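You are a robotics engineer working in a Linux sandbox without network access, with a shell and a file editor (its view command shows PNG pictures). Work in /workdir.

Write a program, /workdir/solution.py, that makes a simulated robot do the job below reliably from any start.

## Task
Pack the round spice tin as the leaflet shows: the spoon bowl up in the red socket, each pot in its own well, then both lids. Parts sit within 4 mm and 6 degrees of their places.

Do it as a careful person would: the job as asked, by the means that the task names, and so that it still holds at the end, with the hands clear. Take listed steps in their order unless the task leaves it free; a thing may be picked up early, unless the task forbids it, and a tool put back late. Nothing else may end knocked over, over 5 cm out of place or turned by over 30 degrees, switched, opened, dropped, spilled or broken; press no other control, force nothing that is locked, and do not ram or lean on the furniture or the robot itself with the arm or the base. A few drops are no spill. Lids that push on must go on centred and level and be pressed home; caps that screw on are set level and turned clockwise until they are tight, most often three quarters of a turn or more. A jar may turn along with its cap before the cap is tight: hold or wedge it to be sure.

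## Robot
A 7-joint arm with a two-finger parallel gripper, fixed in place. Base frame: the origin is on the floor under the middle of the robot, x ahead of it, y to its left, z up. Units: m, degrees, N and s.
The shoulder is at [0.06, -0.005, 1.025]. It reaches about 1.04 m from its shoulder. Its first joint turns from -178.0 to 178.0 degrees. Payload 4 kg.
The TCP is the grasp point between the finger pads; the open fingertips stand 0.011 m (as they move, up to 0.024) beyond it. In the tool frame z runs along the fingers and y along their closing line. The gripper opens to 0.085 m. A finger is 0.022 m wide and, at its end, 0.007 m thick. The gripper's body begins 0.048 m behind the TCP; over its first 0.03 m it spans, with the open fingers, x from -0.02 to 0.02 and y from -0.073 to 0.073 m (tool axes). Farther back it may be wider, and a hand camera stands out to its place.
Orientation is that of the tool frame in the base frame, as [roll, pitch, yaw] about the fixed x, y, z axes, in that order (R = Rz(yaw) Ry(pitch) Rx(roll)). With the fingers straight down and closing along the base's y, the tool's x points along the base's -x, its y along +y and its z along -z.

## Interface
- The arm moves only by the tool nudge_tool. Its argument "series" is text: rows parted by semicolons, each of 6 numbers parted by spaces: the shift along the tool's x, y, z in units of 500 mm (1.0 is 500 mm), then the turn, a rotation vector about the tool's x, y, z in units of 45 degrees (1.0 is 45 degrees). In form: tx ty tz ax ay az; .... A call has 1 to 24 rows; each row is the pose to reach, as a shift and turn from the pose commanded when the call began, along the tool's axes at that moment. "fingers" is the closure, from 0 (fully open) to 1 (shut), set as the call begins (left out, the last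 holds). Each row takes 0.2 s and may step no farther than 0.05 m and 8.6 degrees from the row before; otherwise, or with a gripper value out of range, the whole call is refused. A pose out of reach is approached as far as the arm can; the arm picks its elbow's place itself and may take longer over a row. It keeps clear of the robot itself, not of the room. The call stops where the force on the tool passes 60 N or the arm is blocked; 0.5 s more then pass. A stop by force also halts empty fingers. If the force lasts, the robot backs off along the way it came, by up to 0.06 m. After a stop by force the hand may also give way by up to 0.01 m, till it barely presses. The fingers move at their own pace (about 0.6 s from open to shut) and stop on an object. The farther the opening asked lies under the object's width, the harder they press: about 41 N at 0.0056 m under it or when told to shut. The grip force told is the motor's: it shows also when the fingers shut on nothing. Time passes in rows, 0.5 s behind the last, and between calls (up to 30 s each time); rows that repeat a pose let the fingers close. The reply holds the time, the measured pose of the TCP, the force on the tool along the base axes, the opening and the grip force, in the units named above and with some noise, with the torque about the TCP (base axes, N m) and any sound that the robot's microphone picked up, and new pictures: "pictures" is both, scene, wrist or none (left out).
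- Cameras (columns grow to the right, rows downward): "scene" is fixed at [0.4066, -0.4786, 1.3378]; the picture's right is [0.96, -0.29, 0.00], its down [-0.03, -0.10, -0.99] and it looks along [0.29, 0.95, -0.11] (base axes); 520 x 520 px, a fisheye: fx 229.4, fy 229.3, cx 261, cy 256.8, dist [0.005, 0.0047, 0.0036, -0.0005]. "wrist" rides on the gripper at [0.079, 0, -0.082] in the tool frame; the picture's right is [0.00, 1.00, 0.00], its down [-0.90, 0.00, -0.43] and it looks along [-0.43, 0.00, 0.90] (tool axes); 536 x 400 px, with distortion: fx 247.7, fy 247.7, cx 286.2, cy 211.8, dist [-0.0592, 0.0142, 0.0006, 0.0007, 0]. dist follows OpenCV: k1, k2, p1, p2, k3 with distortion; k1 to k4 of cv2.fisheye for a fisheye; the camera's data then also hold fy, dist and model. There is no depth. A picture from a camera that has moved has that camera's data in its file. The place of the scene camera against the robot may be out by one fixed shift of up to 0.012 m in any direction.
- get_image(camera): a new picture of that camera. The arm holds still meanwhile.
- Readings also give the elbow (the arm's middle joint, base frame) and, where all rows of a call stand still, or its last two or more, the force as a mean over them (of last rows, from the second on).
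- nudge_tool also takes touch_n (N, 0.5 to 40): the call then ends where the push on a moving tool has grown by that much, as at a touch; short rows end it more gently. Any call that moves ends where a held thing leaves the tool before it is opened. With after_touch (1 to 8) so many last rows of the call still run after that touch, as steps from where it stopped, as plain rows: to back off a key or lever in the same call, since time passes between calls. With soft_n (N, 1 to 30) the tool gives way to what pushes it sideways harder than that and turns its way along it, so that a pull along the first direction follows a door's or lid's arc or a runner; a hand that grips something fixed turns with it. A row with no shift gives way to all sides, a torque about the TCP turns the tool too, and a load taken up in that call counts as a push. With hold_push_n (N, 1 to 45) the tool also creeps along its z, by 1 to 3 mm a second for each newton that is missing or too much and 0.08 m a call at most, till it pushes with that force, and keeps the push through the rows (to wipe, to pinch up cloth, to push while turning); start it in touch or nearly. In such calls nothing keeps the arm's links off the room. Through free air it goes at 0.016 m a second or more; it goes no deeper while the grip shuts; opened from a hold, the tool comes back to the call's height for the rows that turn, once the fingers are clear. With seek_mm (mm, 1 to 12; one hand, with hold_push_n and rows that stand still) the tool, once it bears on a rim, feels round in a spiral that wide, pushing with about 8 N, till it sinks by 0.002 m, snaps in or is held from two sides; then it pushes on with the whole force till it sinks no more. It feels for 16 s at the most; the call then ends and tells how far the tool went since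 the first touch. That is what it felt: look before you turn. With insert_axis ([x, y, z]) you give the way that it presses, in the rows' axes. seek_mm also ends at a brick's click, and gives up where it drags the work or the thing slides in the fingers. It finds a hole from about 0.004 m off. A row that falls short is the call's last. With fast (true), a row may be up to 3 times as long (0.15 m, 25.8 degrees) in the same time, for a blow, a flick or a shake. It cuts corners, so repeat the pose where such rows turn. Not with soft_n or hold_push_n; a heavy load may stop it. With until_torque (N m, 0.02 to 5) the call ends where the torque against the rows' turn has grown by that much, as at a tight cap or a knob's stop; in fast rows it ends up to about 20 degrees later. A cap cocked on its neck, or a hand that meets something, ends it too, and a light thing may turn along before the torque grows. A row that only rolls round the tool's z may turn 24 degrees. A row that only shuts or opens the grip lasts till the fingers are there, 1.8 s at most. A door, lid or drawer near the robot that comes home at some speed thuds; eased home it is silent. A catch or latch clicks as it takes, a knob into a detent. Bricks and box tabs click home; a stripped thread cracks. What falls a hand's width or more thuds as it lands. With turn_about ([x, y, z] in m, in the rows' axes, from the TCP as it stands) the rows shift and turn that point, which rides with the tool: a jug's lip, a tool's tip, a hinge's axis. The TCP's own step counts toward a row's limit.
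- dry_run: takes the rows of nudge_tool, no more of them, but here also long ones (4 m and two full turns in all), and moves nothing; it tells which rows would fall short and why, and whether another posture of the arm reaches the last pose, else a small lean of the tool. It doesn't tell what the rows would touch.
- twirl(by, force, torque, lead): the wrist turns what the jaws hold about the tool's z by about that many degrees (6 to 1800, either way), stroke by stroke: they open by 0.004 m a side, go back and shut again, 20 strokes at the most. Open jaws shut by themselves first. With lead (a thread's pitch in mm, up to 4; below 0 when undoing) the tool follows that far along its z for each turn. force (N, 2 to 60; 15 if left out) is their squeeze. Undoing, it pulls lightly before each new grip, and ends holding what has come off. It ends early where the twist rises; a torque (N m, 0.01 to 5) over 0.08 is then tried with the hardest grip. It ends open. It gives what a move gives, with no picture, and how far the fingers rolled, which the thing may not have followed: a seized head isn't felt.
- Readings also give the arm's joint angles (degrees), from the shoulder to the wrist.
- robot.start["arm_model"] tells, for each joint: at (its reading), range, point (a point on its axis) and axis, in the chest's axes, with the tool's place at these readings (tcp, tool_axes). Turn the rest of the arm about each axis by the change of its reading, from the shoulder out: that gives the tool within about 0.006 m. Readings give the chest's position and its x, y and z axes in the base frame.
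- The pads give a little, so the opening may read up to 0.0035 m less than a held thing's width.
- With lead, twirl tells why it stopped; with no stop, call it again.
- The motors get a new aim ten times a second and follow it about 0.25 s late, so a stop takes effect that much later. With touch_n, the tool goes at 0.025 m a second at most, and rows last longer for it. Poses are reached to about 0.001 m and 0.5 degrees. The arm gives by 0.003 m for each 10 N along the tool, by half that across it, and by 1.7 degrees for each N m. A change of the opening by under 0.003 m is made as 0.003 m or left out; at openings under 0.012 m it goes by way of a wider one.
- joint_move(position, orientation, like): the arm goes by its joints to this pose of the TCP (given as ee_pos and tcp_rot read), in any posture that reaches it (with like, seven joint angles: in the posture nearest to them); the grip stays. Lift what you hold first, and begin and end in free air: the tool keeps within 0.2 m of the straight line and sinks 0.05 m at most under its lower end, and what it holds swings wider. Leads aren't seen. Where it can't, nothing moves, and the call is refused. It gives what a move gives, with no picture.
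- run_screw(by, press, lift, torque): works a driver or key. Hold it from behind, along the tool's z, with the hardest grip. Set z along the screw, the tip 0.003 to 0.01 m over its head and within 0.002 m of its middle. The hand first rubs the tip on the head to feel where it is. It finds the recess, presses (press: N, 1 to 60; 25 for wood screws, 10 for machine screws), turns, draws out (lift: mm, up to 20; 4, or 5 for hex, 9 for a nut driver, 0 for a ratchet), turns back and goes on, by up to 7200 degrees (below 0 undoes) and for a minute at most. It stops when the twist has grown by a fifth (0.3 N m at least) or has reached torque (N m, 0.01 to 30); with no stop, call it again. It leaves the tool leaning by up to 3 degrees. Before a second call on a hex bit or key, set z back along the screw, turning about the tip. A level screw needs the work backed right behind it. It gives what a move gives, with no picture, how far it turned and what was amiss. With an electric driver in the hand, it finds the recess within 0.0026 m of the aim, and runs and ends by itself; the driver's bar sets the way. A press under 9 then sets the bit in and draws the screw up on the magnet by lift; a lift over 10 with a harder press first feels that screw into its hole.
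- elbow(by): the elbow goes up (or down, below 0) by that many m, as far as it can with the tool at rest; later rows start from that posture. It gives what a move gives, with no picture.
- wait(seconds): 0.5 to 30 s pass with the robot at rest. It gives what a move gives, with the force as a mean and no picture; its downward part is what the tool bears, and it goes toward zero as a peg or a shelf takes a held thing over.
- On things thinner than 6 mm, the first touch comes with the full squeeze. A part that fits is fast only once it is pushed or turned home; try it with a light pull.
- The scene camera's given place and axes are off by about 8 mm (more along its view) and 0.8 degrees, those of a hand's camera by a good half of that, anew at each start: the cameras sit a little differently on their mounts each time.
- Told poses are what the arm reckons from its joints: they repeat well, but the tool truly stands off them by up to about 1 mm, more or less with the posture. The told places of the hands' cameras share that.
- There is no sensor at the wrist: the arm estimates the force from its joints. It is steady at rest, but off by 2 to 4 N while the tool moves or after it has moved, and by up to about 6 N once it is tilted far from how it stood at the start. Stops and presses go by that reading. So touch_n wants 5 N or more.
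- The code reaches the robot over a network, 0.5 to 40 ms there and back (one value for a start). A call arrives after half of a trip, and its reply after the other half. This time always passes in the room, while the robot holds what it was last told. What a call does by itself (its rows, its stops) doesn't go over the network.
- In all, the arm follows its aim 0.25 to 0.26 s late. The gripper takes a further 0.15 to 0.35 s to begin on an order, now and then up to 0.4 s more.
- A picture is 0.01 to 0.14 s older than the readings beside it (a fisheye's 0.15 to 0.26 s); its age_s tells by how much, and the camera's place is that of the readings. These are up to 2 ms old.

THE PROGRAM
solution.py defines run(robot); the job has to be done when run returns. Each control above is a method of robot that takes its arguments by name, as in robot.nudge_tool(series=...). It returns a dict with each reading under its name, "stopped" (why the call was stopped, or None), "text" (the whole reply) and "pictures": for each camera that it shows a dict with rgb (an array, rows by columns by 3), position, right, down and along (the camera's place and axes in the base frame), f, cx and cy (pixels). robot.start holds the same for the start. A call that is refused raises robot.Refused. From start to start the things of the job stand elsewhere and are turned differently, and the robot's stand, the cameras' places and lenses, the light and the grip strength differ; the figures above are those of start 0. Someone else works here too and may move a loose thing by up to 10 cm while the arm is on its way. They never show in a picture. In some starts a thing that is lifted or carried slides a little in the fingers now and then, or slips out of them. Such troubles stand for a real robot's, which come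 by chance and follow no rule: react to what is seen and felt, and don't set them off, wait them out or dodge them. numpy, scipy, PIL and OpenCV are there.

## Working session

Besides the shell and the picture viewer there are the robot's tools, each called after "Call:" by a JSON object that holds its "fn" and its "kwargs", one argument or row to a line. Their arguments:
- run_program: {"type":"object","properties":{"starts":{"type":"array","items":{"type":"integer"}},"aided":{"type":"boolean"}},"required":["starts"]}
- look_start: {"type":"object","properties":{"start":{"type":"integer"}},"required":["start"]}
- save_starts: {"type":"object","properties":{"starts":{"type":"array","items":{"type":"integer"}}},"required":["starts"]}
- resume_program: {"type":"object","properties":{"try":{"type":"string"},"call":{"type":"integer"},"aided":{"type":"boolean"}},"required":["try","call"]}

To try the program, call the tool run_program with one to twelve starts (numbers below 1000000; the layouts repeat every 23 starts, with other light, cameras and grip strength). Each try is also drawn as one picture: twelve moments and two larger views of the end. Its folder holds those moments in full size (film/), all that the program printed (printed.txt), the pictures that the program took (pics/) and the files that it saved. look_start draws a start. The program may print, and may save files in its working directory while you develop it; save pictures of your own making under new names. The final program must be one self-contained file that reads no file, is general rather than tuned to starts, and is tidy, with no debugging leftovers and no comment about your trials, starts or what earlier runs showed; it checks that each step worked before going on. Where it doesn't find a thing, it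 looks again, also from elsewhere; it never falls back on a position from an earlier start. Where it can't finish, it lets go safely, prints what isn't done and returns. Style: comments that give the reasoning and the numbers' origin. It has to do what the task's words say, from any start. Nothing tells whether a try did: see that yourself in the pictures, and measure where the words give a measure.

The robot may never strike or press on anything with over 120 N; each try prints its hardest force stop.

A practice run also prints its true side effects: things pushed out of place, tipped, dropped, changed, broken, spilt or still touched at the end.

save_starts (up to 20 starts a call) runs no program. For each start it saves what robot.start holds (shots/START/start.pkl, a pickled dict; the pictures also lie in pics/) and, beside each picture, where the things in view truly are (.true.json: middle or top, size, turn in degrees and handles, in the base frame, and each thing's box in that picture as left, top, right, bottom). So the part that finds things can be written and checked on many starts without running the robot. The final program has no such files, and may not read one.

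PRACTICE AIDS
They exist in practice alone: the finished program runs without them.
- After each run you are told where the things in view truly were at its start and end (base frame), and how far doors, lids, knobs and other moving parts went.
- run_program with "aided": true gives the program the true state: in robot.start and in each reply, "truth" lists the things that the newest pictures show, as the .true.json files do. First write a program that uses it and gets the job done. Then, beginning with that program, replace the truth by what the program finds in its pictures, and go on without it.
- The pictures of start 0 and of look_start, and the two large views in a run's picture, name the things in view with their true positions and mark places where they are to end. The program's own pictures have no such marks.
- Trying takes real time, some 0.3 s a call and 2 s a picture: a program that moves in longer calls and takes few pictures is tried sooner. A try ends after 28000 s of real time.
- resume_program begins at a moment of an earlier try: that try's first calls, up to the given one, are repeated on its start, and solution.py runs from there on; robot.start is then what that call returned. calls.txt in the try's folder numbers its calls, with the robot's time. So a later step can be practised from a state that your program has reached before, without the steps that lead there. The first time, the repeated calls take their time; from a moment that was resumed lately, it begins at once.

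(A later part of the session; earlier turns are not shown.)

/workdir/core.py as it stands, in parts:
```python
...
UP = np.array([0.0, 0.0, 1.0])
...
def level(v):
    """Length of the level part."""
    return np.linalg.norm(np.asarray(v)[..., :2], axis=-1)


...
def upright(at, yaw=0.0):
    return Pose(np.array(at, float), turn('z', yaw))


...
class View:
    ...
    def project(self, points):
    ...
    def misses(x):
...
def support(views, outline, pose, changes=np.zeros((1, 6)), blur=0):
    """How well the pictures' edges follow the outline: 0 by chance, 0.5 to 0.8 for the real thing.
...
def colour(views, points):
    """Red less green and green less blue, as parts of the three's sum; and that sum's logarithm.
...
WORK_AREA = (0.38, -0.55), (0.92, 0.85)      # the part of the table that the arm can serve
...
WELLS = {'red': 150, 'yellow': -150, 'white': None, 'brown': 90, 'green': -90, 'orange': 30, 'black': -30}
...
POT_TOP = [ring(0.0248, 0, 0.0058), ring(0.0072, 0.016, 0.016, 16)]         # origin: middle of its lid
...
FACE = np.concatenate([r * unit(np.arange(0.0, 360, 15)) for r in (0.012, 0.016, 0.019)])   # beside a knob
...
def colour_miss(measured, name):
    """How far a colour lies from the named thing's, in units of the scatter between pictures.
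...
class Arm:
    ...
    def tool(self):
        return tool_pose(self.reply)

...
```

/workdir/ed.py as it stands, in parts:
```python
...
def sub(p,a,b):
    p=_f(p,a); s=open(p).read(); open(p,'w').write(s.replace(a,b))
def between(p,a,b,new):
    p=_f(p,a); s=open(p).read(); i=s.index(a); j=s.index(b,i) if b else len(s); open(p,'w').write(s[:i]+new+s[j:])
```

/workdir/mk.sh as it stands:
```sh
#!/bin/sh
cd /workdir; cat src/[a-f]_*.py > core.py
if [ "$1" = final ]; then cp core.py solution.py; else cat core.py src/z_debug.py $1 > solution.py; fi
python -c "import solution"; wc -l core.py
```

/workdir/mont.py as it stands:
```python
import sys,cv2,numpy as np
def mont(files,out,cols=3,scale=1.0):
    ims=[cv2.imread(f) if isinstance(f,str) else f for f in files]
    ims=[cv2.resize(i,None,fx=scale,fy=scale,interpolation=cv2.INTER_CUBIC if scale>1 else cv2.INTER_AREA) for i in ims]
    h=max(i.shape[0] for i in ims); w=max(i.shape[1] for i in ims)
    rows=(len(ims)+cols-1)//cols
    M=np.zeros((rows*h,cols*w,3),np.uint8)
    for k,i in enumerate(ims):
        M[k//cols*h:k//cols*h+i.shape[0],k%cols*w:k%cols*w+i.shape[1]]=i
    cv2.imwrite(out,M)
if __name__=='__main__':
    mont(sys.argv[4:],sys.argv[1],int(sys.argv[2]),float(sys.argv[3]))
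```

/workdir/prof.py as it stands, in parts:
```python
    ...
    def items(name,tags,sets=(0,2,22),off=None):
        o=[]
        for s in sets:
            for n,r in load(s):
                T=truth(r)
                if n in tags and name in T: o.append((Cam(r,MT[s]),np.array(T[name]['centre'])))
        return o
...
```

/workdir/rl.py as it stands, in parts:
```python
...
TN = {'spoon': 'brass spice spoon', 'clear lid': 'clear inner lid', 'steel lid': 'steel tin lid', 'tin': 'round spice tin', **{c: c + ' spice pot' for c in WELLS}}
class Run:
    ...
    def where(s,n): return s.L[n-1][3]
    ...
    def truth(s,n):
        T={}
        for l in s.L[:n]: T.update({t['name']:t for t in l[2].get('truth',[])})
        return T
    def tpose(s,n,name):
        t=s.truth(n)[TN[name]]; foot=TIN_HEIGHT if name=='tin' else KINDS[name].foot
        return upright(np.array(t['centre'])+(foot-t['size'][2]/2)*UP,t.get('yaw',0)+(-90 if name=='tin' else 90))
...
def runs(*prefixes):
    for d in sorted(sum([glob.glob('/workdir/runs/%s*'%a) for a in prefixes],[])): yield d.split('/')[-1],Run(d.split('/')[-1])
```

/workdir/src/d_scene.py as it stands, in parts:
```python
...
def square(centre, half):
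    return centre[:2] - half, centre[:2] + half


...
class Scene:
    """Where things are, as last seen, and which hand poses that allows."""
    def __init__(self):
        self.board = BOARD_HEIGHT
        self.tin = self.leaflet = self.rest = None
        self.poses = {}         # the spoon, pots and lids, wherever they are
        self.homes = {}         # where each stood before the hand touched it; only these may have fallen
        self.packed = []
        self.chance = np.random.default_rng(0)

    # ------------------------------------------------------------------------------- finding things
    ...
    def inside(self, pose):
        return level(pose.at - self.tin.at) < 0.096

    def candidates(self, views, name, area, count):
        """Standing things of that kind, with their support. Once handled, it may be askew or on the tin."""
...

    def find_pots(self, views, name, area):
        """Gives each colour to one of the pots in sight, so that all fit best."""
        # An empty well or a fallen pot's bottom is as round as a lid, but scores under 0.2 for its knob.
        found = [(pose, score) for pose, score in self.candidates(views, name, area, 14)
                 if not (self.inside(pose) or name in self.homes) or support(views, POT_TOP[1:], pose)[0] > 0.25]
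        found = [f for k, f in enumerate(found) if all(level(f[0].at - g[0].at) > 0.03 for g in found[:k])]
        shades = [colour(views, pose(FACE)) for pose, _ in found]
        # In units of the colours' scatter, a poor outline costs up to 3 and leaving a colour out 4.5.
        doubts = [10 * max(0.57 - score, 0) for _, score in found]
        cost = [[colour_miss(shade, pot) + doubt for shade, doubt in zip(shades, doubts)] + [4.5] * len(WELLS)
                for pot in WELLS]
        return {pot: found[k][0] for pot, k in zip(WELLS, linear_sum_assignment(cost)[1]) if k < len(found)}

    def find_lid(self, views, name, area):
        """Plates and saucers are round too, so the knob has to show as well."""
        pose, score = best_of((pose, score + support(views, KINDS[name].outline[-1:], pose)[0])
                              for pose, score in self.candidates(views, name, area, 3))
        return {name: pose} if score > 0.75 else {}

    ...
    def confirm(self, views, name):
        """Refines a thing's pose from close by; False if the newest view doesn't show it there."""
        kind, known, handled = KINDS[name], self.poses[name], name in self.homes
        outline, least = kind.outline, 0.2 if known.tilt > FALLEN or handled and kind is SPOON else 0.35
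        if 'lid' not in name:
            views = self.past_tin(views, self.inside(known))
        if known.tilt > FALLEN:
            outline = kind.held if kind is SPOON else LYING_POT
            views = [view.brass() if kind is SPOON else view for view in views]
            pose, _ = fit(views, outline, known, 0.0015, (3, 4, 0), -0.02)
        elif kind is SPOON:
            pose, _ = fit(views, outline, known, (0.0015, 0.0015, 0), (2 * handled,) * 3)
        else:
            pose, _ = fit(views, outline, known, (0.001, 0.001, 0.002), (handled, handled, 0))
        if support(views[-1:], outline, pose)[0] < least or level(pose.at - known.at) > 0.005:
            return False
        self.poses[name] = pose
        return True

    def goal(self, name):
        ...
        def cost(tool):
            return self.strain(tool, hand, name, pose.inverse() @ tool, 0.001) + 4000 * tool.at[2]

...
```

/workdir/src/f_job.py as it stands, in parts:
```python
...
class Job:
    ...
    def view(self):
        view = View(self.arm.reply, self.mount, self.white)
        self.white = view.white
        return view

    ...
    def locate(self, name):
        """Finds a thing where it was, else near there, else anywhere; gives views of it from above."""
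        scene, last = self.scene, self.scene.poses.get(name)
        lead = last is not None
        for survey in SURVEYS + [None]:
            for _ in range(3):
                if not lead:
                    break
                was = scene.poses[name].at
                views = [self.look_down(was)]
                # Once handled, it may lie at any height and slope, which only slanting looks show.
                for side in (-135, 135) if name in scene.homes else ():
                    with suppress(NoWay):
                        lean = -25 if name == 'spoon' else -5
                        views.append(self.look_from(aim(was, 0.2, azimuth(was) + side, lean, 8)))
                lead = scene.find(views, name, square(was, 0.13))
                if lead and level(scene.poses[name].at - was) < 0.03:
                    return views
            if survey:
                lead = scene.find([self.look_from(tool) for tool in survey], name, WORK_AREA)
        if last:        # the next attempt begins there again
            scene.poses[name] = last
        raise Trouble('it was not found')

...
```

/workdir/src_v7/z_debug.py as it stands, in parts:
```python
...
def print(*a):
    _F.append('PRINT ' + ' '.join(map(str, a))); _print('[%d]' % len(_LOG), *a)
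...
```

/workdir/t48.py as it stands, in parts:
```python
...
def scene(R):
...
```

```bash
cd /workdir && rm -rf src_v8 && cp -r src src_v8 && cat > /tmp/e.py <<'EOF'
from ed import *
between('d_scene.py', '    def find_pots(self', '    def find_lid(self', '''    def misleading(self, pose):
        """Whether a close look has twice failed to show what seemed to stand there."""
        return sum(level(pose.at - at) < 0.005 for at in self.misses) > 1

    def find_pots(self, views, name, area):
        """Gives each colour to one of the pots in sight, so that all fit best."""
        found, costs = [], []
        for pose, score in self.candidates(views, name, area, 14):
            knob = support(views, POT_TOP[1:], pose)[0]
            # An empty well or a fallen pot's bottom is as round as a lid, but scores under 0.2 for its knob.
            if (knob < 0.25 and (self.inside(pose) or name in self.homes)
                    or any(level(pose.at - other.at) < 0.03 for other in found)):
                continue
            # In units of the colours' scatter, a poor outline or knob costs up to 3 and leaving a colour
            # out 4.5. Crockery is round and white too, but the white pot's knob shows best of all.
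            shade, doubt = colour(views, pose(FACE)), 3 if self.misleading(pose) else 10 * max(0.57 - score, 0)
            found.append(pose)
            costs.append([colour_miss(shade, pot) + doubt + 15 * max((0.3 if pot == 'white' else 0.2) - knob, 0)
                          for pot in WELLS])
        choice = linear_sum_assignment(np.transpose(costs + [[4.5] * len(WELLS)] * len(WELLS)))[1]
        return {pot: found[k] for pot, k in zip(WELLS, choice) if k < len(found)}

''')
sub('d_scene.py', '''        self.packed = []
''', '''        self.packed = []
        self.misses = []        # where a close look did not show an untouched thing that had been seen there
''')
sub('d_scene.py', '''or level(pose.at - known.at) > 0.005:
            return False
''', '''or level(pose.at - known.at) > 0.005:
            if not handled:
                self.misses.append(known.at)
            return False
''')
sub('f_job.py', '''        lead = last is not None
''', '''        lead = last is not None and not scene.misleading(last)
''')
EOF
cat ed.py; PYTHONPATH=. python /tmp/e.py && ./mk.sh && sed -n '/def misleading/,/def find_lid/p' src/d_scene.py
cat > t72.py <<'EOF'
from rl import *
import sys,pickle
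for k,(nm,R) in enumerate(runs('026','029','035','038')):
    if k%2!=int(sys.argv[1]): continue
    T={}
    for l in R.L[:16][::-1]: T.update({t['name']:t for t in l[2].get('truth',[])})
    sc=Scene(); sc.tin=R.tpose(R.pics[10],'tin')
    sets=[('survey',R.pics[2],[R.view(n) for n in R.pics[:3]],WORK_AREA)]
    for n in R.pics:
        if R.where(n).endswith('pick>locate>look_down>move') and not R.where(n+1).endswith('locate>move'):
            v=R.view(n); c=v.camera.at; sets.append(('down',n,[v],square(c,0.13)))
    msg=[]
    for kind,n,vs,area in sets[:9]:
        Tn=R.truth(n); Tn={**T,**Tn}
        f=sc.find_pots(vs,'red',area)
        for c in WELLS:
            if TN[c] not in Tn: continue
            t=np.array(Tn[TN[c]]['centre'])
            if c in f:
                if level(f[c].at-t)>0.012: msg.append('%s%d WRONG %s %s'%(kind,n,c,np.round(f[c].at[:2],2)))
            elif kind=='survey' or level(t-vs[0].camera.at)<0.03 and level(t-sc.tin.at)>0.1: msg.append('%s%d miss %s'%(kind,n,c))
    print(nm,msg,flush=True)
EOF
(OMP_NUM_THREADS=1 python t72.py 0 > /tmp/o0.txt 2>&1 & OMP_NUM_THREADS=1 python t72.py 1 > /tmp/o1.txt 2>&1; wait); cat /tmp/o0.txt /tmp/o1.txt | grep -v "\[\]"; cat /tmp/o0.txt /tmp/o1.txt | wc -l
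```

```text
import glob
def _f(p,a):
    c=[f for f in sorted(glob.glob('/workdir/src/*.py')) if a in open(f).read()]
    if '/workdir/src/'+p in c: return '/workdir/src/'+p
    assert len(c)==1,(p,a,c); return c[0]
def sub(p,a,b):
    p=_f(p,a); s=open(p).read(); open(p,'w').write(s.replace(a,b))
def between(p,a,b,new):
    p=_f(p,a); s=open(p).read(); i=s.index(a); j=s.index(b,i) if b else len(s); open(p,'w').write(s[:i]+new+s[j:])
1547 core.py
    def misleading(self, pose):
        """Whether a close look has twice failed to show what seemed to stand there."""
        return sum(level(pose.at - at) < 0.005 for at in self.misses) > 1

    def find_pots(self, views, name, area):
        """Gives each colour to one of the pots in sight, so that all fit best."""
        found, costs = [], []
        for pose, score in self.candidates(views, name, area, 14):
            knob = support(views, POT_TOP[1:], pose)[0]
            # An empty well or a fallen pot's bottom is as round as a lid, but scores under 0.2 for its knob.
            if (knob < 0.25 and (self.inside(pose) or name in self.homes)
                    or any(level(pose.at - other.at) < 0.03 for other in found)):
                continue
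            # In units of the colours' scatter, a poor outline or knob costs up to 3 and leaving a colour
            # out 4.5. Crockery is round and white too, but the white pot's knob shows best of all.
            shade, doubt = colour(views, pose(FACE)), 3 if self.misleading(pose) else 10 * max(0.57 - score, 0)
            found.append(pose)
            costs.append([colour_miss(shade, pot) + doubt + 15 * max((0.3 if pot == 'white' else 0.2) - knob, 0)
                          for pot in WELLS])
        choice = linear_sum_assignment(np.transpose(costs + [[4.5] * len(WELLS)] * len(WELLS)))[1]
        return {pot: found[k] for pot, k in zip(WELLS, choice) if k < len(found)}

    def find_lid(self, views, name, area):
026_start30 ['down56 WRONG brown [ 0.7  -0.03]']
029_start48 ['survey4 miss black']
038_start91 ['survey4 miss black']
038_start95 ['down120 WRONG brown [0.54 0.22]']
026_start31 ['down46 WRONG red [0.66 0.15]']
029_start45 ['survey4 miss black']
029_start47 ['down13 WRONG black [0.59 0.02]']
029_start49 ['down45 WRONG black [0.65 0.02]', 'down120 WRONG brown [0.53 0.22]']
035_start61 ['down91 WRONG white [0.49 0.1 ]']
038_start78 ['down60 WRONG black [0.64 0.41]']
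038_start82 ['down45 WRONG black [0.54 0.17]']
038_start94 ['down13 WRONG black [0.49 0.15]']
44
```

```bash
cd /workdir && cat > t73.py <<'EOF'
from rl import *
cases=[('026_start30',56,'brown'),('038_start95',120,'brown'),('026_start31',46,'red'),('029_start47',13,'black'),('029_start49',45,'black'),('029_start49',120,'brown'),('035_start61',91,'white'),('038_start78',60,'black'),('038_start82',45,'black'),('038_start94',13,'black')]
ims=[]
for nm,n,c in cases:
    R=Run(nm); T={}
    for l in R.L[:16][::-1]: T.update({t['name']:t for t in l[2].get('truth',[])})
    sc=Scene(); sc.tin=R.tpose(R.pics[10],'tin')
    v=R.view(n); f=sc.find_pots([v],'red',square(v.camera.at,0.13))
    p=f[c]; Tn={**T,**R.truth(n)}
    print(nm,n,c,np.round(p.at,3),'truth',Tn[TN[c]]['centre'],'tin',np.round(sc.tin.at[:2],2),'s %.2f k %.2f miss %.1f'%(support([v],POT_TOP,p)[0],support([v],POT_TOP[1:],p)[0],colour_miss(colour([v],p(FACE)),c)))
    im=v.image.copy(); u=v.project(p.at); cv2.circle(im,tuple(int(x) for x in u),34,(255,0,255),1)
    ims.append(cv2.resize(im,None,fx=0.7,fy=0.7,interpolation=cv2.INTER_AREA))
ims+= [np.zeros_like(ims[0])]*2
cv2.imwrite('v/a.png',np.vstack([np.hstack(ims[i:i+4]) for i in (0,4,8)])[...,::-1])
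EOF
python t73.py
```

```text
026_start30 56 brown [ 0.7  -0.04  0.82] truth [0.738, 0.356, 0.816] tin [0.67 0.12] s 0.29 k 0.23 miss 1.1
038_start95 120 brown [0.54 0.22 0.82] truth [0.634, 0.178, 0.82] tin [0.57 0.18] s 0.64 k 0.56 miss 2.5
026_start31 46 red [0.66 0.15 0.83] truth [0.67, 0.144, 0.82] tin [0.62 0.17] s 0.29 k 0.36 miss 1.2
029_start47 13 black [0.59 0.02 0.83] truth [0.668, 0.224, 0.816] tin [0.62 0.08] s 0.30 k 0.37 miss 1.7
029_start49 45 black [0.65 0.02 0.82] truth [0.618, 0.324, 0.816] tin [0.57 0.18] s 0.31 k 0.34 miss 0.9
029_start49 120 brown [0.53 0.22 0.82] truth [0.633, 0.178, 0.82] tin [0.57 0.18] s 0.62 k 0.52 miss 2.0
035_start61 91 white [0.49 0.1  0.82] truth [0.617, 0.074, 0.82] tin [0.62 0.07] s 0.29 k 0.34 miss 1.7
038_start78 60 black [0.64 0.41 0.81] truth [0.724, 0.069, 0.807] tin [0.57 0.17] s 0.82 k 0.76 miss 3.3
038_start82 45 black [0.54 0.17 0.83] truth [0.568, 0.374, 0.816] tin [0.57 0.22] s 0.43 k 0.29 miss 1.0
038_start94 13 black [0.49 0.15 0.83] truth [0.568, 0.324, 0.816] tin [0.53 0.2 ] s 0.37 k 0.28 miss 1.8
```

View /workdir/v/a.png

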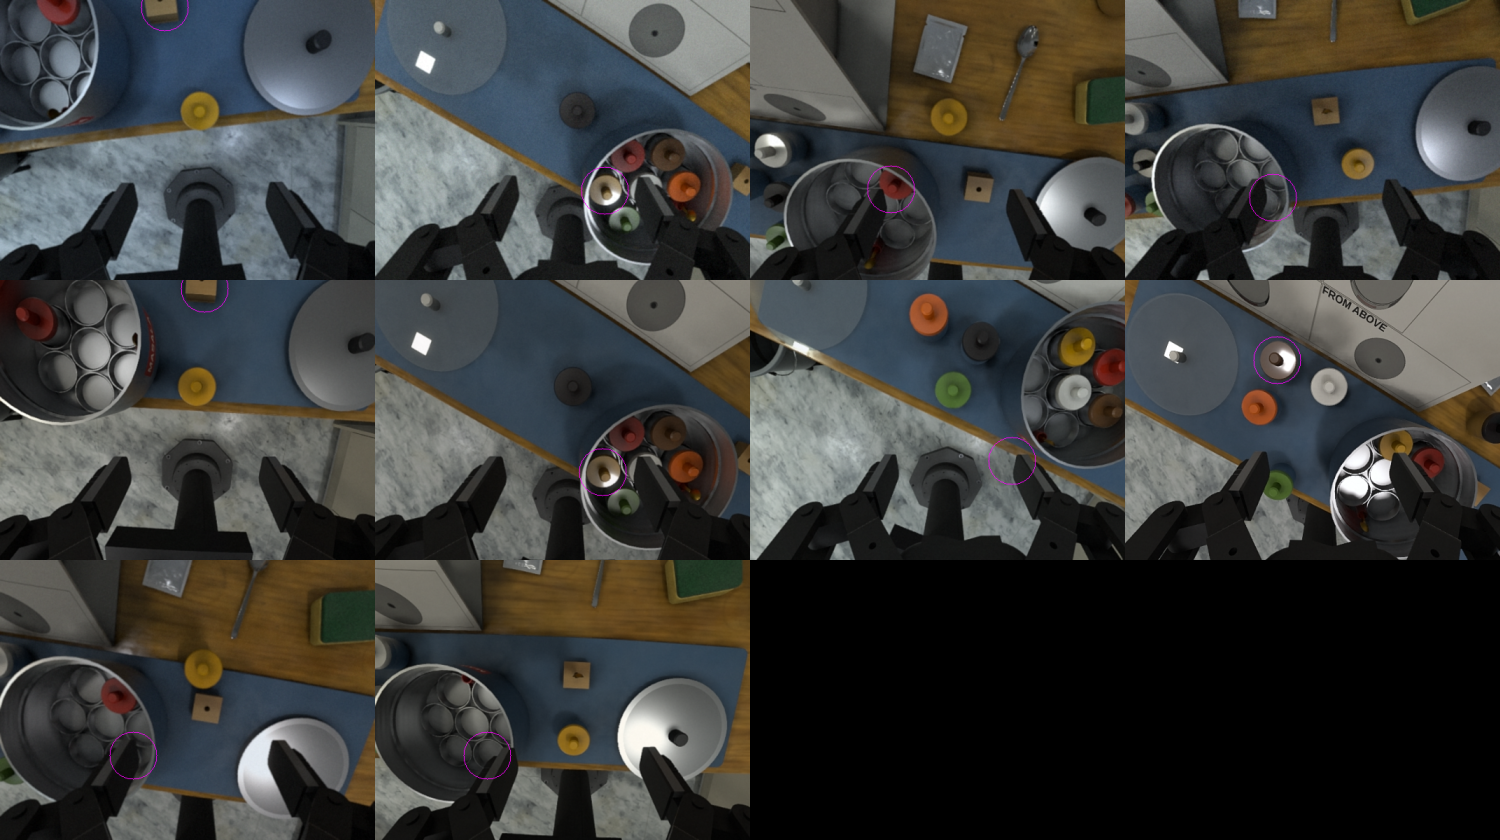

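```bash
cd /workdir && cat > t74.py <<'EOF'
from rl import *
import sys
out=[]
for k,(nm,R) in enumerate(runs('026','029','035','038')):
    T={}
    for l in R.L[:16][::-1]: T.update({t['name']:t for t in l[2].get('truth',[])})
    last=None
    for i,n in enumerate(R.pics):
        w=R.where(n)
        if w.endswith('pick>locate>look_down>move'): last=n
        elif not (w.endswith('pick>move') and last): continue
        v=R.view(n); Tn=R.truth(n)
        for c in WELLS:
            if TN[c] not in Tn or Tn[TN[c]].get('tilt',0)>5: continue
            t=np.array(Tn[TN[c]]['centre']); p=upright(t+(0.0383-Tn[TN[c]]['size'][2]/2)*UP)
            if t[2]>0.818: continue
            if n==last:
                d=level(t-v.camera.at)
                if d>0.15: continue
                vs=[v]; kind='down' if d<0.03 else 'side'
            else:
                if level(t-v.tool.at)>0.02: continue
                vs=[R.view(last),v]; kind='confirm'
            sh=colour(vs,p(FACE))
            if sh[0]>5: continue
            ms={q:colour_miss(sh,q) for q in WELLS}
            o=min((m,q) for q,m in ms.items() if q!=c)
            out.append((kind,c,ms[c],o[0],o[1],nm,n,sh))
import pickle; pickle.dump(out,open('/tmp/col.pkl','wb'))
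for kind in ('down','side','confirm'):
    for c in WELLS:
        r=sorted([o for o in out if o[0]==kind and o[1]==c],key=lambda o:-o[2])
        print(kind,c,len(r),'own',[round(o[2],1) for o in r[:5]],'other',sorted((round(o[3],1),o[4]) for o in r)[:3],r[0][5:7],np.round(r[0][7],2))
EOF
python t74.py
```

```text
down red 42 own [1.5, 1.4, 1.3, 1.2, 1.1] other [(6.7, 'orange'), (6.8, 'orange'), (6.8, 'orange')] ('026_start35', 40) [0.34 0.02 0.62]
down yellow 46 own [1.2, 1.1, 1.1, 1.1, 1.0] other [(7.6, 'brown'), (8.1, 'brown'), (8.1, 'brown')] ('038_start78', 45) [0.1  0.27 0.3 ]
down white 41 own [1.5, 1.3, 1.1, 1.0, 0.9] other [(3.7, 'black'), (3.9, 'black'), (4.2, 'black')] ('038_start98', 61) [0.   0.01 1.5 ]
down brown 41 own [0.8, 0.8, 0.7, 0.7, 0.6] other [(2.7, 'orange'), (2.9, 'orange'), (3.2, 'orange')] ('026_start35', 87) [0.09 0.07 0.33]
down green 47 own [0.7, 0.7, 0.7, 0.6, 0.6] other [(7.8, 'yellow'), (8.2, 'yellow'), (8.3, 'yellow')] ('035_start64', 96) [-0.12  0.21  0.13]
down orange 41 own [1.0, 0.8, 0.8, 0.7, 0.6] other [(5.6, 'red'), (5.7, 'red'), (5.7, 'red')] ('035_start62', 109) [0.27 0.17 0.43]
down black 47 own [1.4, 1.2, 1.1, 1.0, 0.9] other [(3.9, 'brown'), (3.9, 'brown'), (4.0, 'brown')] ('035_start60', 159) [ 0.03 -0.03 -0.41]
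side red 1 own [1.7] other [(5.9, 'orange')] ('026_start26', 34) [0.25 0.   0.61]
side yellow 55 own [1.6, 1.4, 1.3, 1.3, 1.2] other [(4.0, 'brown'), (4.1, 'brown'), (4.5, 'brown')] ('029_start44', 28) [0.06 0.13 0.79]
side white 6 own [1.5, 1.5, 1.4, 1.3, 0.4] other [(3.2, 'black'), (3.3, 'black'), (3.4, 'black')] ('035_start62', 13) [-0.01 -0.    0.64]
side brown 72 own [3.7, 3.3, 3.1, 3.0, 2.8] other [(2.1, 'white'), (2.4, 'orange'), (2.4, 'white')] ('029_start43', 60) [0.04 0.   0.91]
side green 63 own [1.3, 1.1, 1.0, 1.0, 1.0] other [(6.9, 'yellow'), (7.7, 'yellow'), (7.7, 'yellow')] ('038_start98', 61) [-0.11  0.23  0.7 ]
side orange 168 own [1.8, 1.8, 1.7, 1.7, 1.7] other [(4.5, 'red'), (4.5, 'red'), (4.5, 'red')] ('035_start60', 98) [0.27 0.11 0.63]
side black 209 own [2.3, 2.1, 2.1, 2.1, 2.1] other [(2.7, 'white'), (2.7, 'white'), (2.8, 'white')] ('038_start82', 76) [-0.02 -0.02  0.34]
confirm red 41 own [1.3, 1.2, 1.1, 1.0, 0.9] other [(5.2, 'orange'), (6.3, 'orange'), (6.8, 'orange')] ('026_start30', 42) [0.33 0.01 0.53]
confirm yellow 45 own [1.1, 1.1, 1.1, 1.0, 1.0] other [(8.2, 'brown'), (8.2, 'brown'), (8.2, 'brown')] ('038_start78', 47) [0.1  0.27 0.29]
confirm white 41 own [1.4, 1.4, 1.2, 1.2, 1.1] other [(3.6, 'black'), (3.7, 'black'), (4.2, 'black')] ('038_start98', 63) [0.   0.   1.49]
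confirm brown 40 own [0.9, 0.7, 0.7, 0.7, 0.6] other [(2.4, 'orange'), (2.4, 'orange'), (2.6, 'orange')] ('038_start80', 78) [ 0.14  0.1  -0.1 ]
confirm green 44 own [0.8, 0.8, 0.7, 0.7, 0.7] other [(8.2, 'yellow'), (8.3, 'yellow'), (8.4, 'yellow')] ('029_start47', 93) [-0.1   0.21  0.42]
confirm orange 41 own [1.7, 1.1, 0.8, 0.6, 0.5] other [(5.4, 'red'), (5.8, 'red'), (5.8, 'red')] ('035_start62', 111) [0.29 0.19 0.25]
confirm black 38 own [0.8, 0.8, 0.8, 0.7, 0.7] other [(4.1, 'brown'), (4.1, 'brown'), (4.1, 'brown')] ('038_start91', 126) [ 0.01 -0.   -0.44]
```

```bash
cd /workdir && cat > /tmp/e.py <<'EOF'
from ed import *
between('d_scene.py', '    def find_pots(self', '    def find_lid(self', '''    def find_pots(self, views, name, area):
        """Gives each colour to one of the pots in sight, so that all fit best."""
        found, costs = [], []
        for pose, score in self.candidates(views, name, area, 14):
            # Only a pot that has been handled can be in the tin or have fallen. An empty well or a fallen
            # pot's bottom is as round as a lid, but scores under 0.2 for its knob.
            knob = support(views, POT_TOP[1:], pose)[0]
            unlikely = knob < 0.25 if name in self.homes else self.inside(pose)
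            if unlikely or any(level(pose.at - other.at) < 0.03 for other in found):
                continue
            # In units of the colours' scatter, a poor outline or knob costs up to 3 and leaving a colour
            # out 4.5. Crockery is round and white too, but the white pot's knob shows best of all.
            shade, doubt = colour(views, pose(FACE)), 3 if self.misleading(pose) else 10 * max(0.57 - score, 0)
            found.append(pose)
            costs.append([colour_miss(shade, pot) + doubt + 15 * max((0.3 if pot == 'white' else 0.2) - knob, 0)
                          for pot in WELLS])
        costs = np.transpose(costs + [[4.5] * len(WELLS)] * len(WELLS))
        # A doubtful glimpse of another pot doesn't overrule what is known of it.
        return {pot: found[k] for pot, cost, k in zip(WELLS, costs, linear_sum_assignment(costs)[1])
                if k < len(found) and (pot == name or pot not in self.poses or cost[k] < 2.5)}

''')
EOF
PYTHONPATH=. python /tmp/e.py && ./mk.sh
cat > t72.py <<'EOF'
from rl import *
import sys,pickle
for k,(nm,R) in enumerate(runs('026','029','035','038')):
    if k%2!=int(sys.argv[1]): continue
    T={}
    for l in R.L[:16][::-1]: T.update({t['name']:t for t in l[2].get('truth',[])})
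    sc=Scene(); sc.tin=R.tpose(R.pics[10],'tin')
    sets=[('survey',R.pics[2],[R.view(n) for n in R.pics[:3]],WORK_AREA)]
    for n in R.pics:
        if R.where(n).endswith('pick>locate>look_down>move') and not R.where(n+1).endswith('locate>move'):
            v=R.view(n); c=v.camera.at; sets.append(('down',n,[v],square(c,0.13)))
    msg=[]
    for kind,n,vs,area in sets[:9]:
        Tn=R.truth(n); Tn={**T,**Tn}
        name='red'
        if kind=='down':
            d,name=min((level(np.array(Tn[TN[c]]['centre'])-vs[0].camera.at),c) for c in WELLS if TN[c] in Tn)
            if d>0.11: continue
        f=sc.find_pots(vs,name,area)
        if kind=='survey': sc.poses.update(f)
        for c in WELLS:
            if TN[c] not in Tn: continue
            t=np.array(Tn[TN[c]]['centre'])
            if c in f:
                if level(f[c].at-t)>0.012: msg.append('%s%d WRONG %s %s'%(kind,n,c,np.round(f[c].at[:2],2)))
            elif kind=='survey' or c==name and level(t-sc.tin.at)>0.1: msg.append('%s%d miss %s'%(kind,n,c))
    print(nm,msg,flush=True)
EOF
(OMP_NUM_THREADS=1 python t72.py 0 > /tmp/o0.txt 2>&1 & OMP_NUM_THREADS=1 python t72.py 1 > /tmp/o1.txt 2>&1; wait); cat /tmp/o0.txt /tmp/o1.txt | grep -v "\[\]"; cat /tmp/o0.txt /tmp/o1.txt | wc -l
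```

```text
1550 core.py
029_start48 ['survey4 miss black']
038_start91 ['survey4 miss black']
029_start45 ['survey4 miss black']
44
```

Call:
{"fn": "run_program", "kwargs": {
  "starts": [79,46],
  "aided": true
}}

```text
start 79: the program ran to its end; ended at 372 s after 169 calls; force stops 0; side effects: none; picture: runs/039_start79/film.png
truly, at the start (base frame, m): round spice tin middle [0.568, 0.024, 0.832], turned -90.0 degrees; white spice pot middle [0.642, 0.179, 0.816], turned -90.0 degrees; yellow spice pot middle [0.48, -0.146, 0.816], turned -106.0 degrees; red spice pot middle [0.498, 0.256, 0.816], turned -90.0 degrees; green spice pot middle [0.494, 0.179, 0.816], turned -90.0 degrees; brown spice pot middle [0.638, 0.256, 0.816], turned -90.0 degrees; black spice pot middle [0.568, 0.174, 0.816], turned -90.0 degrees; orange spice pot middle [0.568, 0.251, 0.816], turned -90.0 degrees; brass spice spoon middle [0.618, -0.129, 0.822], turned -90.0 degrees; clear inner lid middle [0.54, 0.446, 0.798], turned 104.0 degrees; steel tin lid middle [0.586, -0.326, 0.807], turned 7.0 degrees; long blue board middle [0.568, 0.044, 0.784], turned -90.0 degrees; spice leaflet middle [0.78, 0.24, 0.913], turned -90.0 degrees; spoon rest middle [0.618, -0.128, 0.8], turned -90.0 degrees
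truly, at the end (base frame, m): round spice tin middle [0.568, 0.024, 0.832], turned -90.0 degrees; steel tin lid middle [0.567, 0.024, 0.885], turned 38.0 degrees; long blue board middle [0.568, 0.044, 0.784], turned -90.0 degrees; spice leaflet middle [0.78, 0.24, 0.913], turned -90.0 degrees; spoon rest middle [0.618, -0.128, 0.8], turned -90.0 degrees
truly, parts that move: kettle lid turns from 0 (shut) to 82 (open) degrees: -0 at the start, -0 to -0 on the way, -0 at the end; dial turns from 0 (shut) to 355 (open) degrees: 0 at the start, 0 to 0 on the way, 0 at the end
[169] The tin is packed and closed.

start 46: the program ran to its end; ended at 511 s after 148 calls; force stops 0; side effects: none; picture: runs/039_start46/film.png
truly, at the start (base frame, m): round spice tin middle [0.568, 0.124, 0.832], turned -90.0 degrees; white spice pot middle [0.642, 0.279, 0.816], turned -90.0 degrees; yellow spice pot middle [0.518, -0.028, 0.816], turned -90.0 degrees; red spice pot middle [0.47, 0.366, 0.816], turned 100.0 degrees; green spice pot middle [0.494, 0.279, 0.816], turned -90.0 degrees; brown spice pot middle [0.638, 0.356, 0.816], turned -90.0 degrees; black spice pot middle [0.568, 0.274, 0.816], turned -90.0 degrees; orange spice pot middle [0.568, 0.351, 0.816], turned -90.0 degrees; brass spice spoon middle [0.618, -0.029, 0.822], turned -90.0 degrees; clear inner lid middle [0.568, 0.504, 0.798], turned -90.0 degrees; steel tin lid middle [0.564, -0.218, 0.807], turned -119.0 degrees; spoon rest middle [0.618, -0.028, 0.8], turned -90.0 degrees; long blue board middle [0.568, 0.144, 0.784], turned -90.0 degrees
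truly, at the end (base frame, m): round spice tin middle [0.59, 0.123, 0.832], turned -87.0 degrees; white spice pot middle [0.642, 0.279, 0.816], turned -90.0 degrees; yellow spice pot middle [0.518, -0.028, 0.816], turned -90.0 degrees; red spice pot middle [0.47, 0.366, 0.816], turned 100.0 degrees; green spice pot middle [0.494, 0.279, 0.816], turned -90.0 degrees; brown spice pot middle [0.638, 0.356, 0.816], turned -90.0 degrees; black spice pot middle [0.568, 0.274, 0.816], turned -90.0 degrees; orange spice pot middle [0.568, 0.351, 0.816], turned -90.0 degrees; brass spice spoon middle [0.52, 0.092, 0.803], turned -135.0 degrees; clear inner lid middle [0.568, 0.504, 0.798], turned -90.0 degrees; steel tin lid middle [0.564, -0.218, 0.807], turned -119.0 degrees; long blue board middle [0.568, 0.144, 0.784], turned -90.0 degrees; spoon rest middle [0.618, -0.028, 0.8], turned -90.0 degrees; spice leaflet middle [0.78, 0.34, 0.913], turned -90.0 degrees
truly, parts that move: kettle switch turns from 0 (shut) to 14 (open) degrees: -0 at the start, -0 to -0 on the way, -0 at the end; dial turns from 0 (shut) to 355 (open) degrees: 0 at the start, 0 to 0 on the way, 0 at the end
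[22] spoon: it slipped out of the fingers
[39] spoon: the fingers closed to 0.0 mm, not on its 16 mm
[48] spoon: there was no room or reach for the hand
[65] spoon: it is wedged, and the tin came up with it
[78] spoon: there was no room or reach for the hand
[97] spoon: the fingers met something on the way down
[110] spoon: the fingers closed to 0.0 mm, not on its 16 mm
[124] spoon: the fingers closed to 0.0 mm, not on its 16 mm
[133] spoon: there was no room or reach for the hand
[140] spoon: there was no room or reach for the hand
[147] spoon: there was no room or reach for the hand
[148] Not done: spoon, red, yellow, white, brown, green, orange, black, clear lid, steel lid.
```

```bash
cd /workdir && sed -n '18,50p' runs/039_start46/full.txt | cut -c1-220; echo; cat runs/029_start46/printed.txt; sed -n '18,50p' runs/029_start46/full.txt | cut -c1-220
```

```text
   find steel lid True [2.9 1.  0.5] tilt 0/0
13 pick>locate>look_down>move t50.5 [0.5635, -0.0253, 0.9832] gap85.2 F[-0.8, -2.1, -0.2]   PIC
   find spoon True [1.7 2.5 1. ] tilt 0/2
   plan_grasp spoon lean -10 twist 2 gap 0.038
14 pick>move t52.4 [0.6283, -0.0264, 0.9582] gap38.0 F[-3.3, -1.2, -0.3]   
15 pick>move t54.0 [0.6289, -0.0266, 0.8875] gap38.0 F[-0.5, -0.7, 1.5]   PIC
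      fit confirm 0.42 [ 0.3 -2.   0. ] [0. 0. 0.]
   confirm spoon True [2.  0.4 1. ] tilt 0/2
16 pick>move t55.0 [0.629, -0.028, 0.8783] gap38.0 F[-1.5, 1.7, 3.2]   
17 pick>feel t57.2 [0.6288, -0.0288, 0.8538] gap38.0 F[-2.1, -0.9, 0.4]   
18 pick>grip>fingers t59.3 [0.6288, -0.0286, 0.854] gap14.8 F[-2.4, -2.1, 2.2]   
19 pick>lift>move t61.3 [0.6286, -0.0293, 0.9587] gap14.8 F[-2.5, -1.6, 0.8]   
20 place>line_up>move t63.4 [0.4991, 0.1258, 0.957] gap14.8 F[-0.8, -1.2, 2.0]   PIC
   follow_load spoon True [1.2 1.6 1.2] tilt 2/3
      fit follow_tin 0.77 [ 0.1  0.2 -0.6] [0. 0. 0.]
   follow_tin True [1.2 1.4 1. ] tilt 0/0
21 place>move t64.5 [0.4992, 0.1249, 0.9578] gap14.8 F[-0.2, -0.4, 0.8]   
22 place>feel t65.6 [0.499, 0.1247, 0.9476] gap0.0 F[-1.2, 0.8, 2.0] stopped in row 4: the held thing left the tool; the commanded pose is now the measured one  
PRINT spoon: it slipped out of the fingers
23 recover>fingers t67.5 [0.4989, 0.1248, 0.9476] gap22.8 F[-1.3, 0.7, 2.0]   
24 settle_spoon>locate_tin>look_down>move t69.3 [0.5148, 0.1114, 0.9481] gap85.2 F[1.9, -1.2, -1.0]   PIC
      fit orient_tin 0.41 [-0.1 -0.2  0.1] [ 0.   0.  -0.1]
   orient_tin True [1.4 1.4 0.9] tilt 0/0 yaw -89.8/-90.0
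25 settle_spoon>move t71.2 [0.4992, 0.125, 0.9229] gap85.2 F[-0.7, 0.1, 3.4]   PIC
      fit follow_tin 0.76 [ 0.4  0.  -0.2] [0. 0. 0.]
   follow_tin True [1.  1.4 0.9] tilt 0/0
   settle_spoon False x -7.9 y 25.1 tilt 108 yaw -39
26 locate>look_down>move t74.1 [0.5137, -0.1957, 0.942] gap85.2 F[-0.1, 0.2, 0.5]   PIC
   find steel lid True [2.1 0.6 1.2] tilt 0/0
27 pick>locate>look_down>move t76.9 [0.4454, 0.1099, 0.9829] gap85.2 F[0.1, -2.0, 0.2]   PIC
28 pick>locate>move t81.5 [0.4849, 0.0974, 0.9468] gap85.2 F[1.4, -0.9, 0.4]   PIC
29 pick>locate>move t86.5 [0.477, 0.1253, 0.9466] gap85.2 F[-2.4, 1.0, 2.9]   
30 pick>locate>move t89.9 [0.4724, 0.139, 0.9475] gap85.2 F[-1.4, -3.4, 1.1]   PIC

[51] yellow: it slipped out of the fingers
[62] yellow: it slipped out of the fingers
[118] green: it slipped out of the fingers
[202] The tin is packed and closed.
   find steel lid True [2.6 1.1 0.5] tilt 0/0
13 pick>locate>look_down>move t48.0 [0.5634, -0.0245, 0.9835] gap85.2 F[-3.1, -2.0, 1.6]   PIC
   find spoon True [1.6 2.3 1. ] tilt 0/2
   plan_grasp spoon lean -10 twist 2 gap 0.038
14 pick>move t49.7 [0.6291, -0.0263, 0.9585] gap38.0 F[-2.0, 0.0, 1.0]   
15 pick>move t51.2 [0.6283, -0.0273, 0.8871] gap38.0 F[-1.7, -0.3, 0.9]   PIC
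      fit confirm 0.41 [ 0.1 -1.7  0. ] [0. 0. 0.]
   confirm spoon True [1.8 0.6 1. ] tilt 0/2
16 pick>move t52.2 [0.6293, -0.028, 0.8795] gap38.0 F[-1.8, 0.1, 0.1]   
17 pick>feel t54.6 [0.6286, -0.0283, 0.8538] gap38.0 F[-2.2, -0.1, 0.9]   
18 pick>grip>fingers t56.7 [0.6284, -0.0285, 0.8543] gap14.8 F[-2.5, 1.5, 2.2]   
19 pick>lift>move t58.7 [0.6287, -0.0286, 0.9586] gap14.8 F[-1.7, -1.5, -1.7]   
20 place>line_up>move t60.8 [0.4973, 0.1243, 0.9582] gap14.8 F[-2.6, -2.0, 0.6]   PIC
      fit follow_load 0.67 [-0.   0.3  0.2] [ 1.1  0.4 -0. ]
   follow_load spoon True [1.5 0.9 1.1] tilt 1/2
      fit follow_tin 0.78 [ 0.   0.3 -0.6] [0. 0. 0.]
   follow_tin True [1.2 1.2 1. ] tilt 0/0
21 place>move t61.8 [0.4995, 0.1249, 0.9583] gap14.8 F[-2.3, 0.4, -0.2]   
22 place>feel t67.0 [0.4977, 0.1247, 0.8855] gap14.8 F[-0.4, -1.2, 2.7]   
23 place>move t68.1 [0.4978, 0.1249, 0.8854] gap14.8 F[-0.4, -1.3, 2.8]   PIC
      fit follow_load 0.61 [-0.  -0.5  0.1] [ 0.9 -0.4  0. ]
   follow_load spoon True [1.5 1.6 1.2] tilt 1/1
      fit follow_tin 0.74 [ 0.1 -0.4 -0.2] [0. 0. 0.]
   follow_tin True [1.1 1.6 1. ] tilt 0/0
24 place>move t69.1 [0.4985, 0.1256, 0.8844] gap14.8 F[0.5, -1.0, 1.1]   
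25 place>feel t71.7 [0.4984, 0.1263, 0.8558] gap14.8 F[0.6, -0.8, 1.6]   
26 place>let_go>fingers t73.6 [0.4984, 0.1263, 0.8558] gap23.2 F[0.2, -0.6, 1.5]   
27 place>let_go>lift>move t75.1 [0.498, 0.1261, 0.9246] gap23.2 F[-1.6, -0.8, 0.5]   
28 settle_spoon>locate_tin>look_down>move t76.9 [0.5147, 0.1112, 0.9475] gap84.8 F[-0.4, -1.4, -0.7]   PIC
      fit orient_tin 0.43 [-0.1 -0.2  0.2] [ 0.   0.  -0.1]
   orient_tin True [1.  1.6 1.1] tilt 0/0 yaw -89.8/-90.0
29 settle_spoon>move t78.8 [0.4986, 0.1264, 0.9236] gap84.8 F[-1.2, -1.9, 2.1]   PIC
      fit follow_tin 0.77 [-0.   0.1 -0.5] [0. 0. 0.]
```

View /workdir/runs/039_start46/film.png

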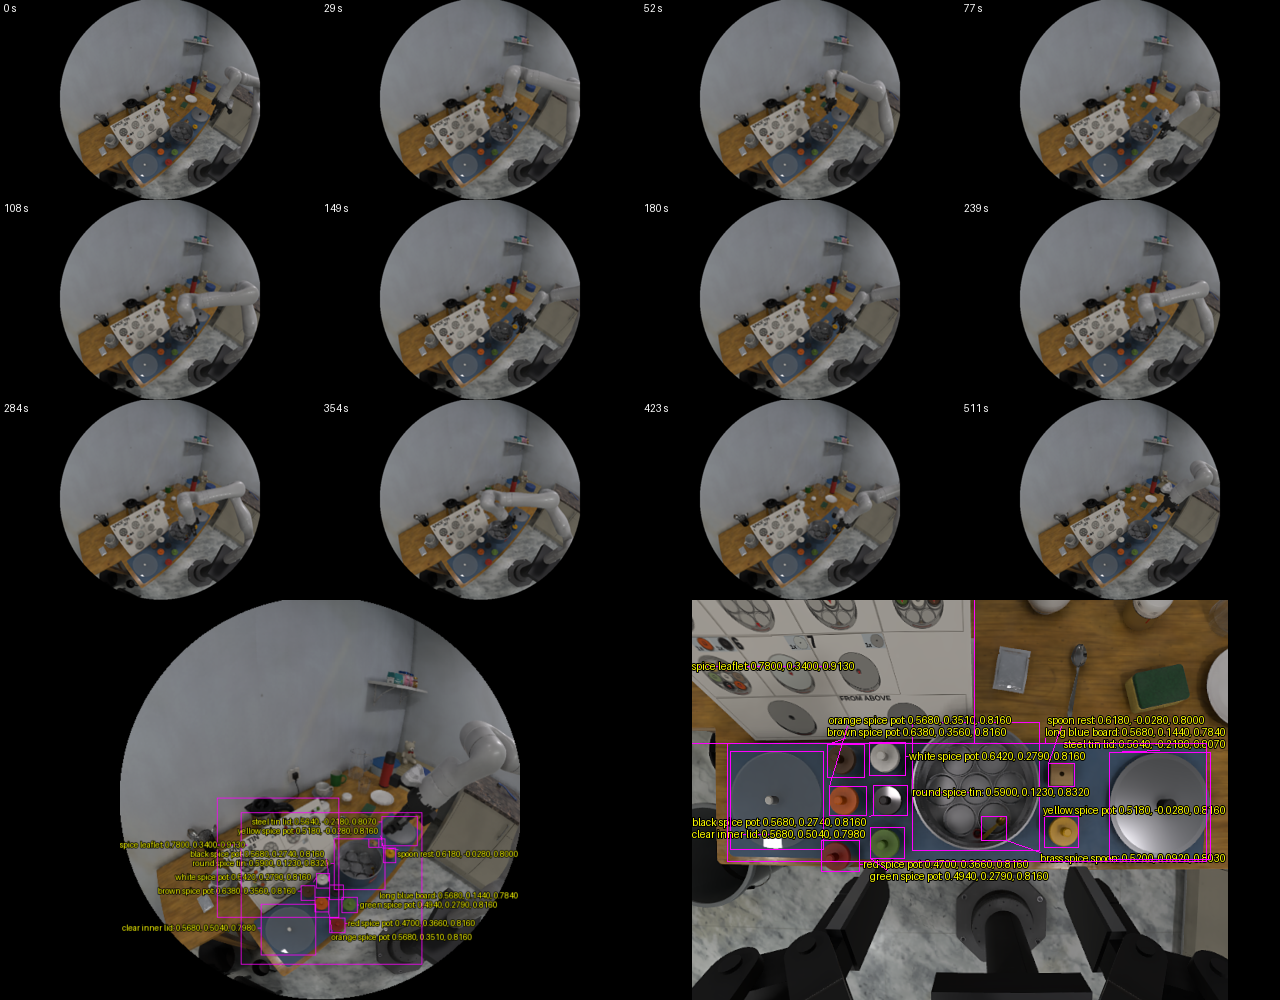

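```bash
cd /workdir && for d in runs/0{1,2,3}*_start*; do if grep -q slipped $d/printed.txt 2>/dev/null && ! grep -q "x_spoon\|x_pot\|DROP" $d/solution.py; then echo "$(basename $d): $(grep -c . $d/printed.txt) | $(grep slipped $d/printed.txt | sed 's/: it slipped.*//' | tr '\n' ' ') => $(tail -1 $d/printed.txt | cut -c1-40)"; fi; done | head -60; ls runs | sed 's/_start.*//' | uniq -c | tr '\n' ' '
```

```text
014_start4: 2 | [51] yellow  => [173] The tin is packed and closed.
014_start6: 2 | [155] steel lid  => [173] The tin is packed and closed.
015_start13: 1 | [50] 2 it slipped out of the fingers  => [50] 2 it slipped out of the fingers
015_start17: 1 | [20] 0 it slipped out of the fingers  => [20] 0 it slipped out of the fingers
015_start2: 1 | [100] 5 it slipped out of the fingers  => [100] 5 it slipped out of the fingers
016_start17: 8 | [101] recover it slipped out of the fingers  => [150] RES 1 attempts 0 x -126.9 y 177.4 
017_start17: 5 | [19] spoon it slipped out of the fingers  => [34] RES 0 flip attempts 0 x -129.3 y 15
020_start13: 3 | [126] black  => [186] The tin is packed and closed.
020_start19: 3 | [132] black  => [185] The tin is packed and closed.
020_start2: 3 | [71] white [127] orange  => [197] The tin is packed and closed.
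020_start21: 2 | [37] red  => [180] The tin is packed and closed.
021_start13: 7 | [102] spoon it slipped out of the fingers  => [103] RES 1  attempts 0 x -62.6 y -61.2 
022_start13: 11 | [111] spoon it slipped out of the fingers  => [141] RES 2  attempts 0 x -78.7 y 58.6 t
023_start4: 8 | [125] spoon it slipped out of the fingers  => [142] RES 1  attempts 0 x 25.3 y 77.3 ti
026_start26: 12 | [119] orange  => [220] Not done: orange, black, clear lid
026_start28: 2 | [144] clear lid  => [181] The tin is packed and closed.
026_start30: 2 | [62] yellow  => [192] The tin is packed and closed.
026_start31: 3 | [164] steel lid  => [186] The tin is packed and closed.
026_start35: 2 | [108] green  => [198] The tin is packed and closed.
027_start13: 9 | [54] red it slipped out of the fingers  => [117] FAILED yellow
027_start4: 8 | [80] yellow it slipped out of the fingers  => [119] FAILED yellow
028_start20: 27 | [69] yellow it slipped out of the fingers  => 
028_start4: 25 | [96] yellow it slipped out of the fingers  => 
029_start42: 3 | [51] yellow [107] green  => [191] The tin is packed and closed.
029_start44: 11 | [20] spoon [50] spoon  => [132] Not done: spoon, red, yellow, whit
029_start46: 4 | [51] yellow [62] yellow [118] green  => [202] The tin is packed and closed.
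029_start48: 8 | [19] spoon [71] spoon  => [167] Not done: spoon, red, yellow, whit
030_start13: 11 | [56] spoon it slipped out of the fingers  => [214] RES 1 attempts 0 x -8.5 y 304.7 ti
030_start17: 14 | [201] spoon it slipped out of the fingers  => [261] RES 2 attempts 0 x -56.8 y 215.4 t
033_start52: 9 | [20] spoon it slipped out of the fingers  => [122] RES 0 attempts 0 x -0.0 y 16.3 til
034_start56: 11 | [58] spoon it slipped out of the fingers  => [162] RES 1 attempts 0 x -160.6 y 445.9 
034_start58: 19 | [103] spoon it slipped out of the fingers [241] spoon it slipped out of the fingers  => [339] RES 3 attempts 0 x -22.1 y 33.3 ti
034_start59: 16 | [78] spoon it slipped out of the fingers  => [209] RES 2 attempts 0 x -3.2 y 14.6 til
035_start60: 12 | [96] green [124] orange  => [225] Not done: orange, black, clear lid
035_start65: 2 | [166] steel lid  => [188] The tin is packed and closed.
036_start72: 14 | [77] yellow it slipped out of the fingers  => [263] FAILED black
037_start72: 19 | [49] red it slipped out of the fingers [243] orange it slipped out of the fingers  => [367] FAILED black
038_start77: 2 | [52] yellow  => [180] The tin is packed and closed.
038_start94: 7 | [20] spoon  => [97] Not done: spoon, red, yellow, white
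038_start95: 2 | [143] clear lid  => [179] The tin is packed and closed.
038_start96: 3 | [66] white [122] orange  => [190] The tin is packed and closed.
039_start46: 12 | [22] spoon  => [148] Not done: spoon, red, yellow, whit
      1 003       1 004       1 005       2 006       6 007       1 008      10 009       1 010       1 011       1 012       3 013      12 014       6 015       4 016       4 017       4 018       2 019       6 020       4 021       4 022       3 023       3 024       4 025      12 026       4 027       6 028      12 029       4 030       6 031       6 032       6 033       6 034       8 035       5 036       6 037      12 038       2 039 
```

```bash
cd /workdir && ./mk.sh final && cmp core.py solution.py && awk 'length>120' solution.py | wc -l && python -m pyflakes solution.py 2>&1 | head; grep -n -i "trial\|debug\|earlier\|truth\|open(\|start [0-9]\|pickle" solution.py; python -c "import solution; print('ok')"; rm -rf src_v9; cp -r src src_v9
```

```text
1550 core.py
0
python3.13: No module named pyflakes
1492:        self.reopen(doubts)
1494:    def reopen(self, names):
1508:            self.reopen(['spoon'])
ok
```

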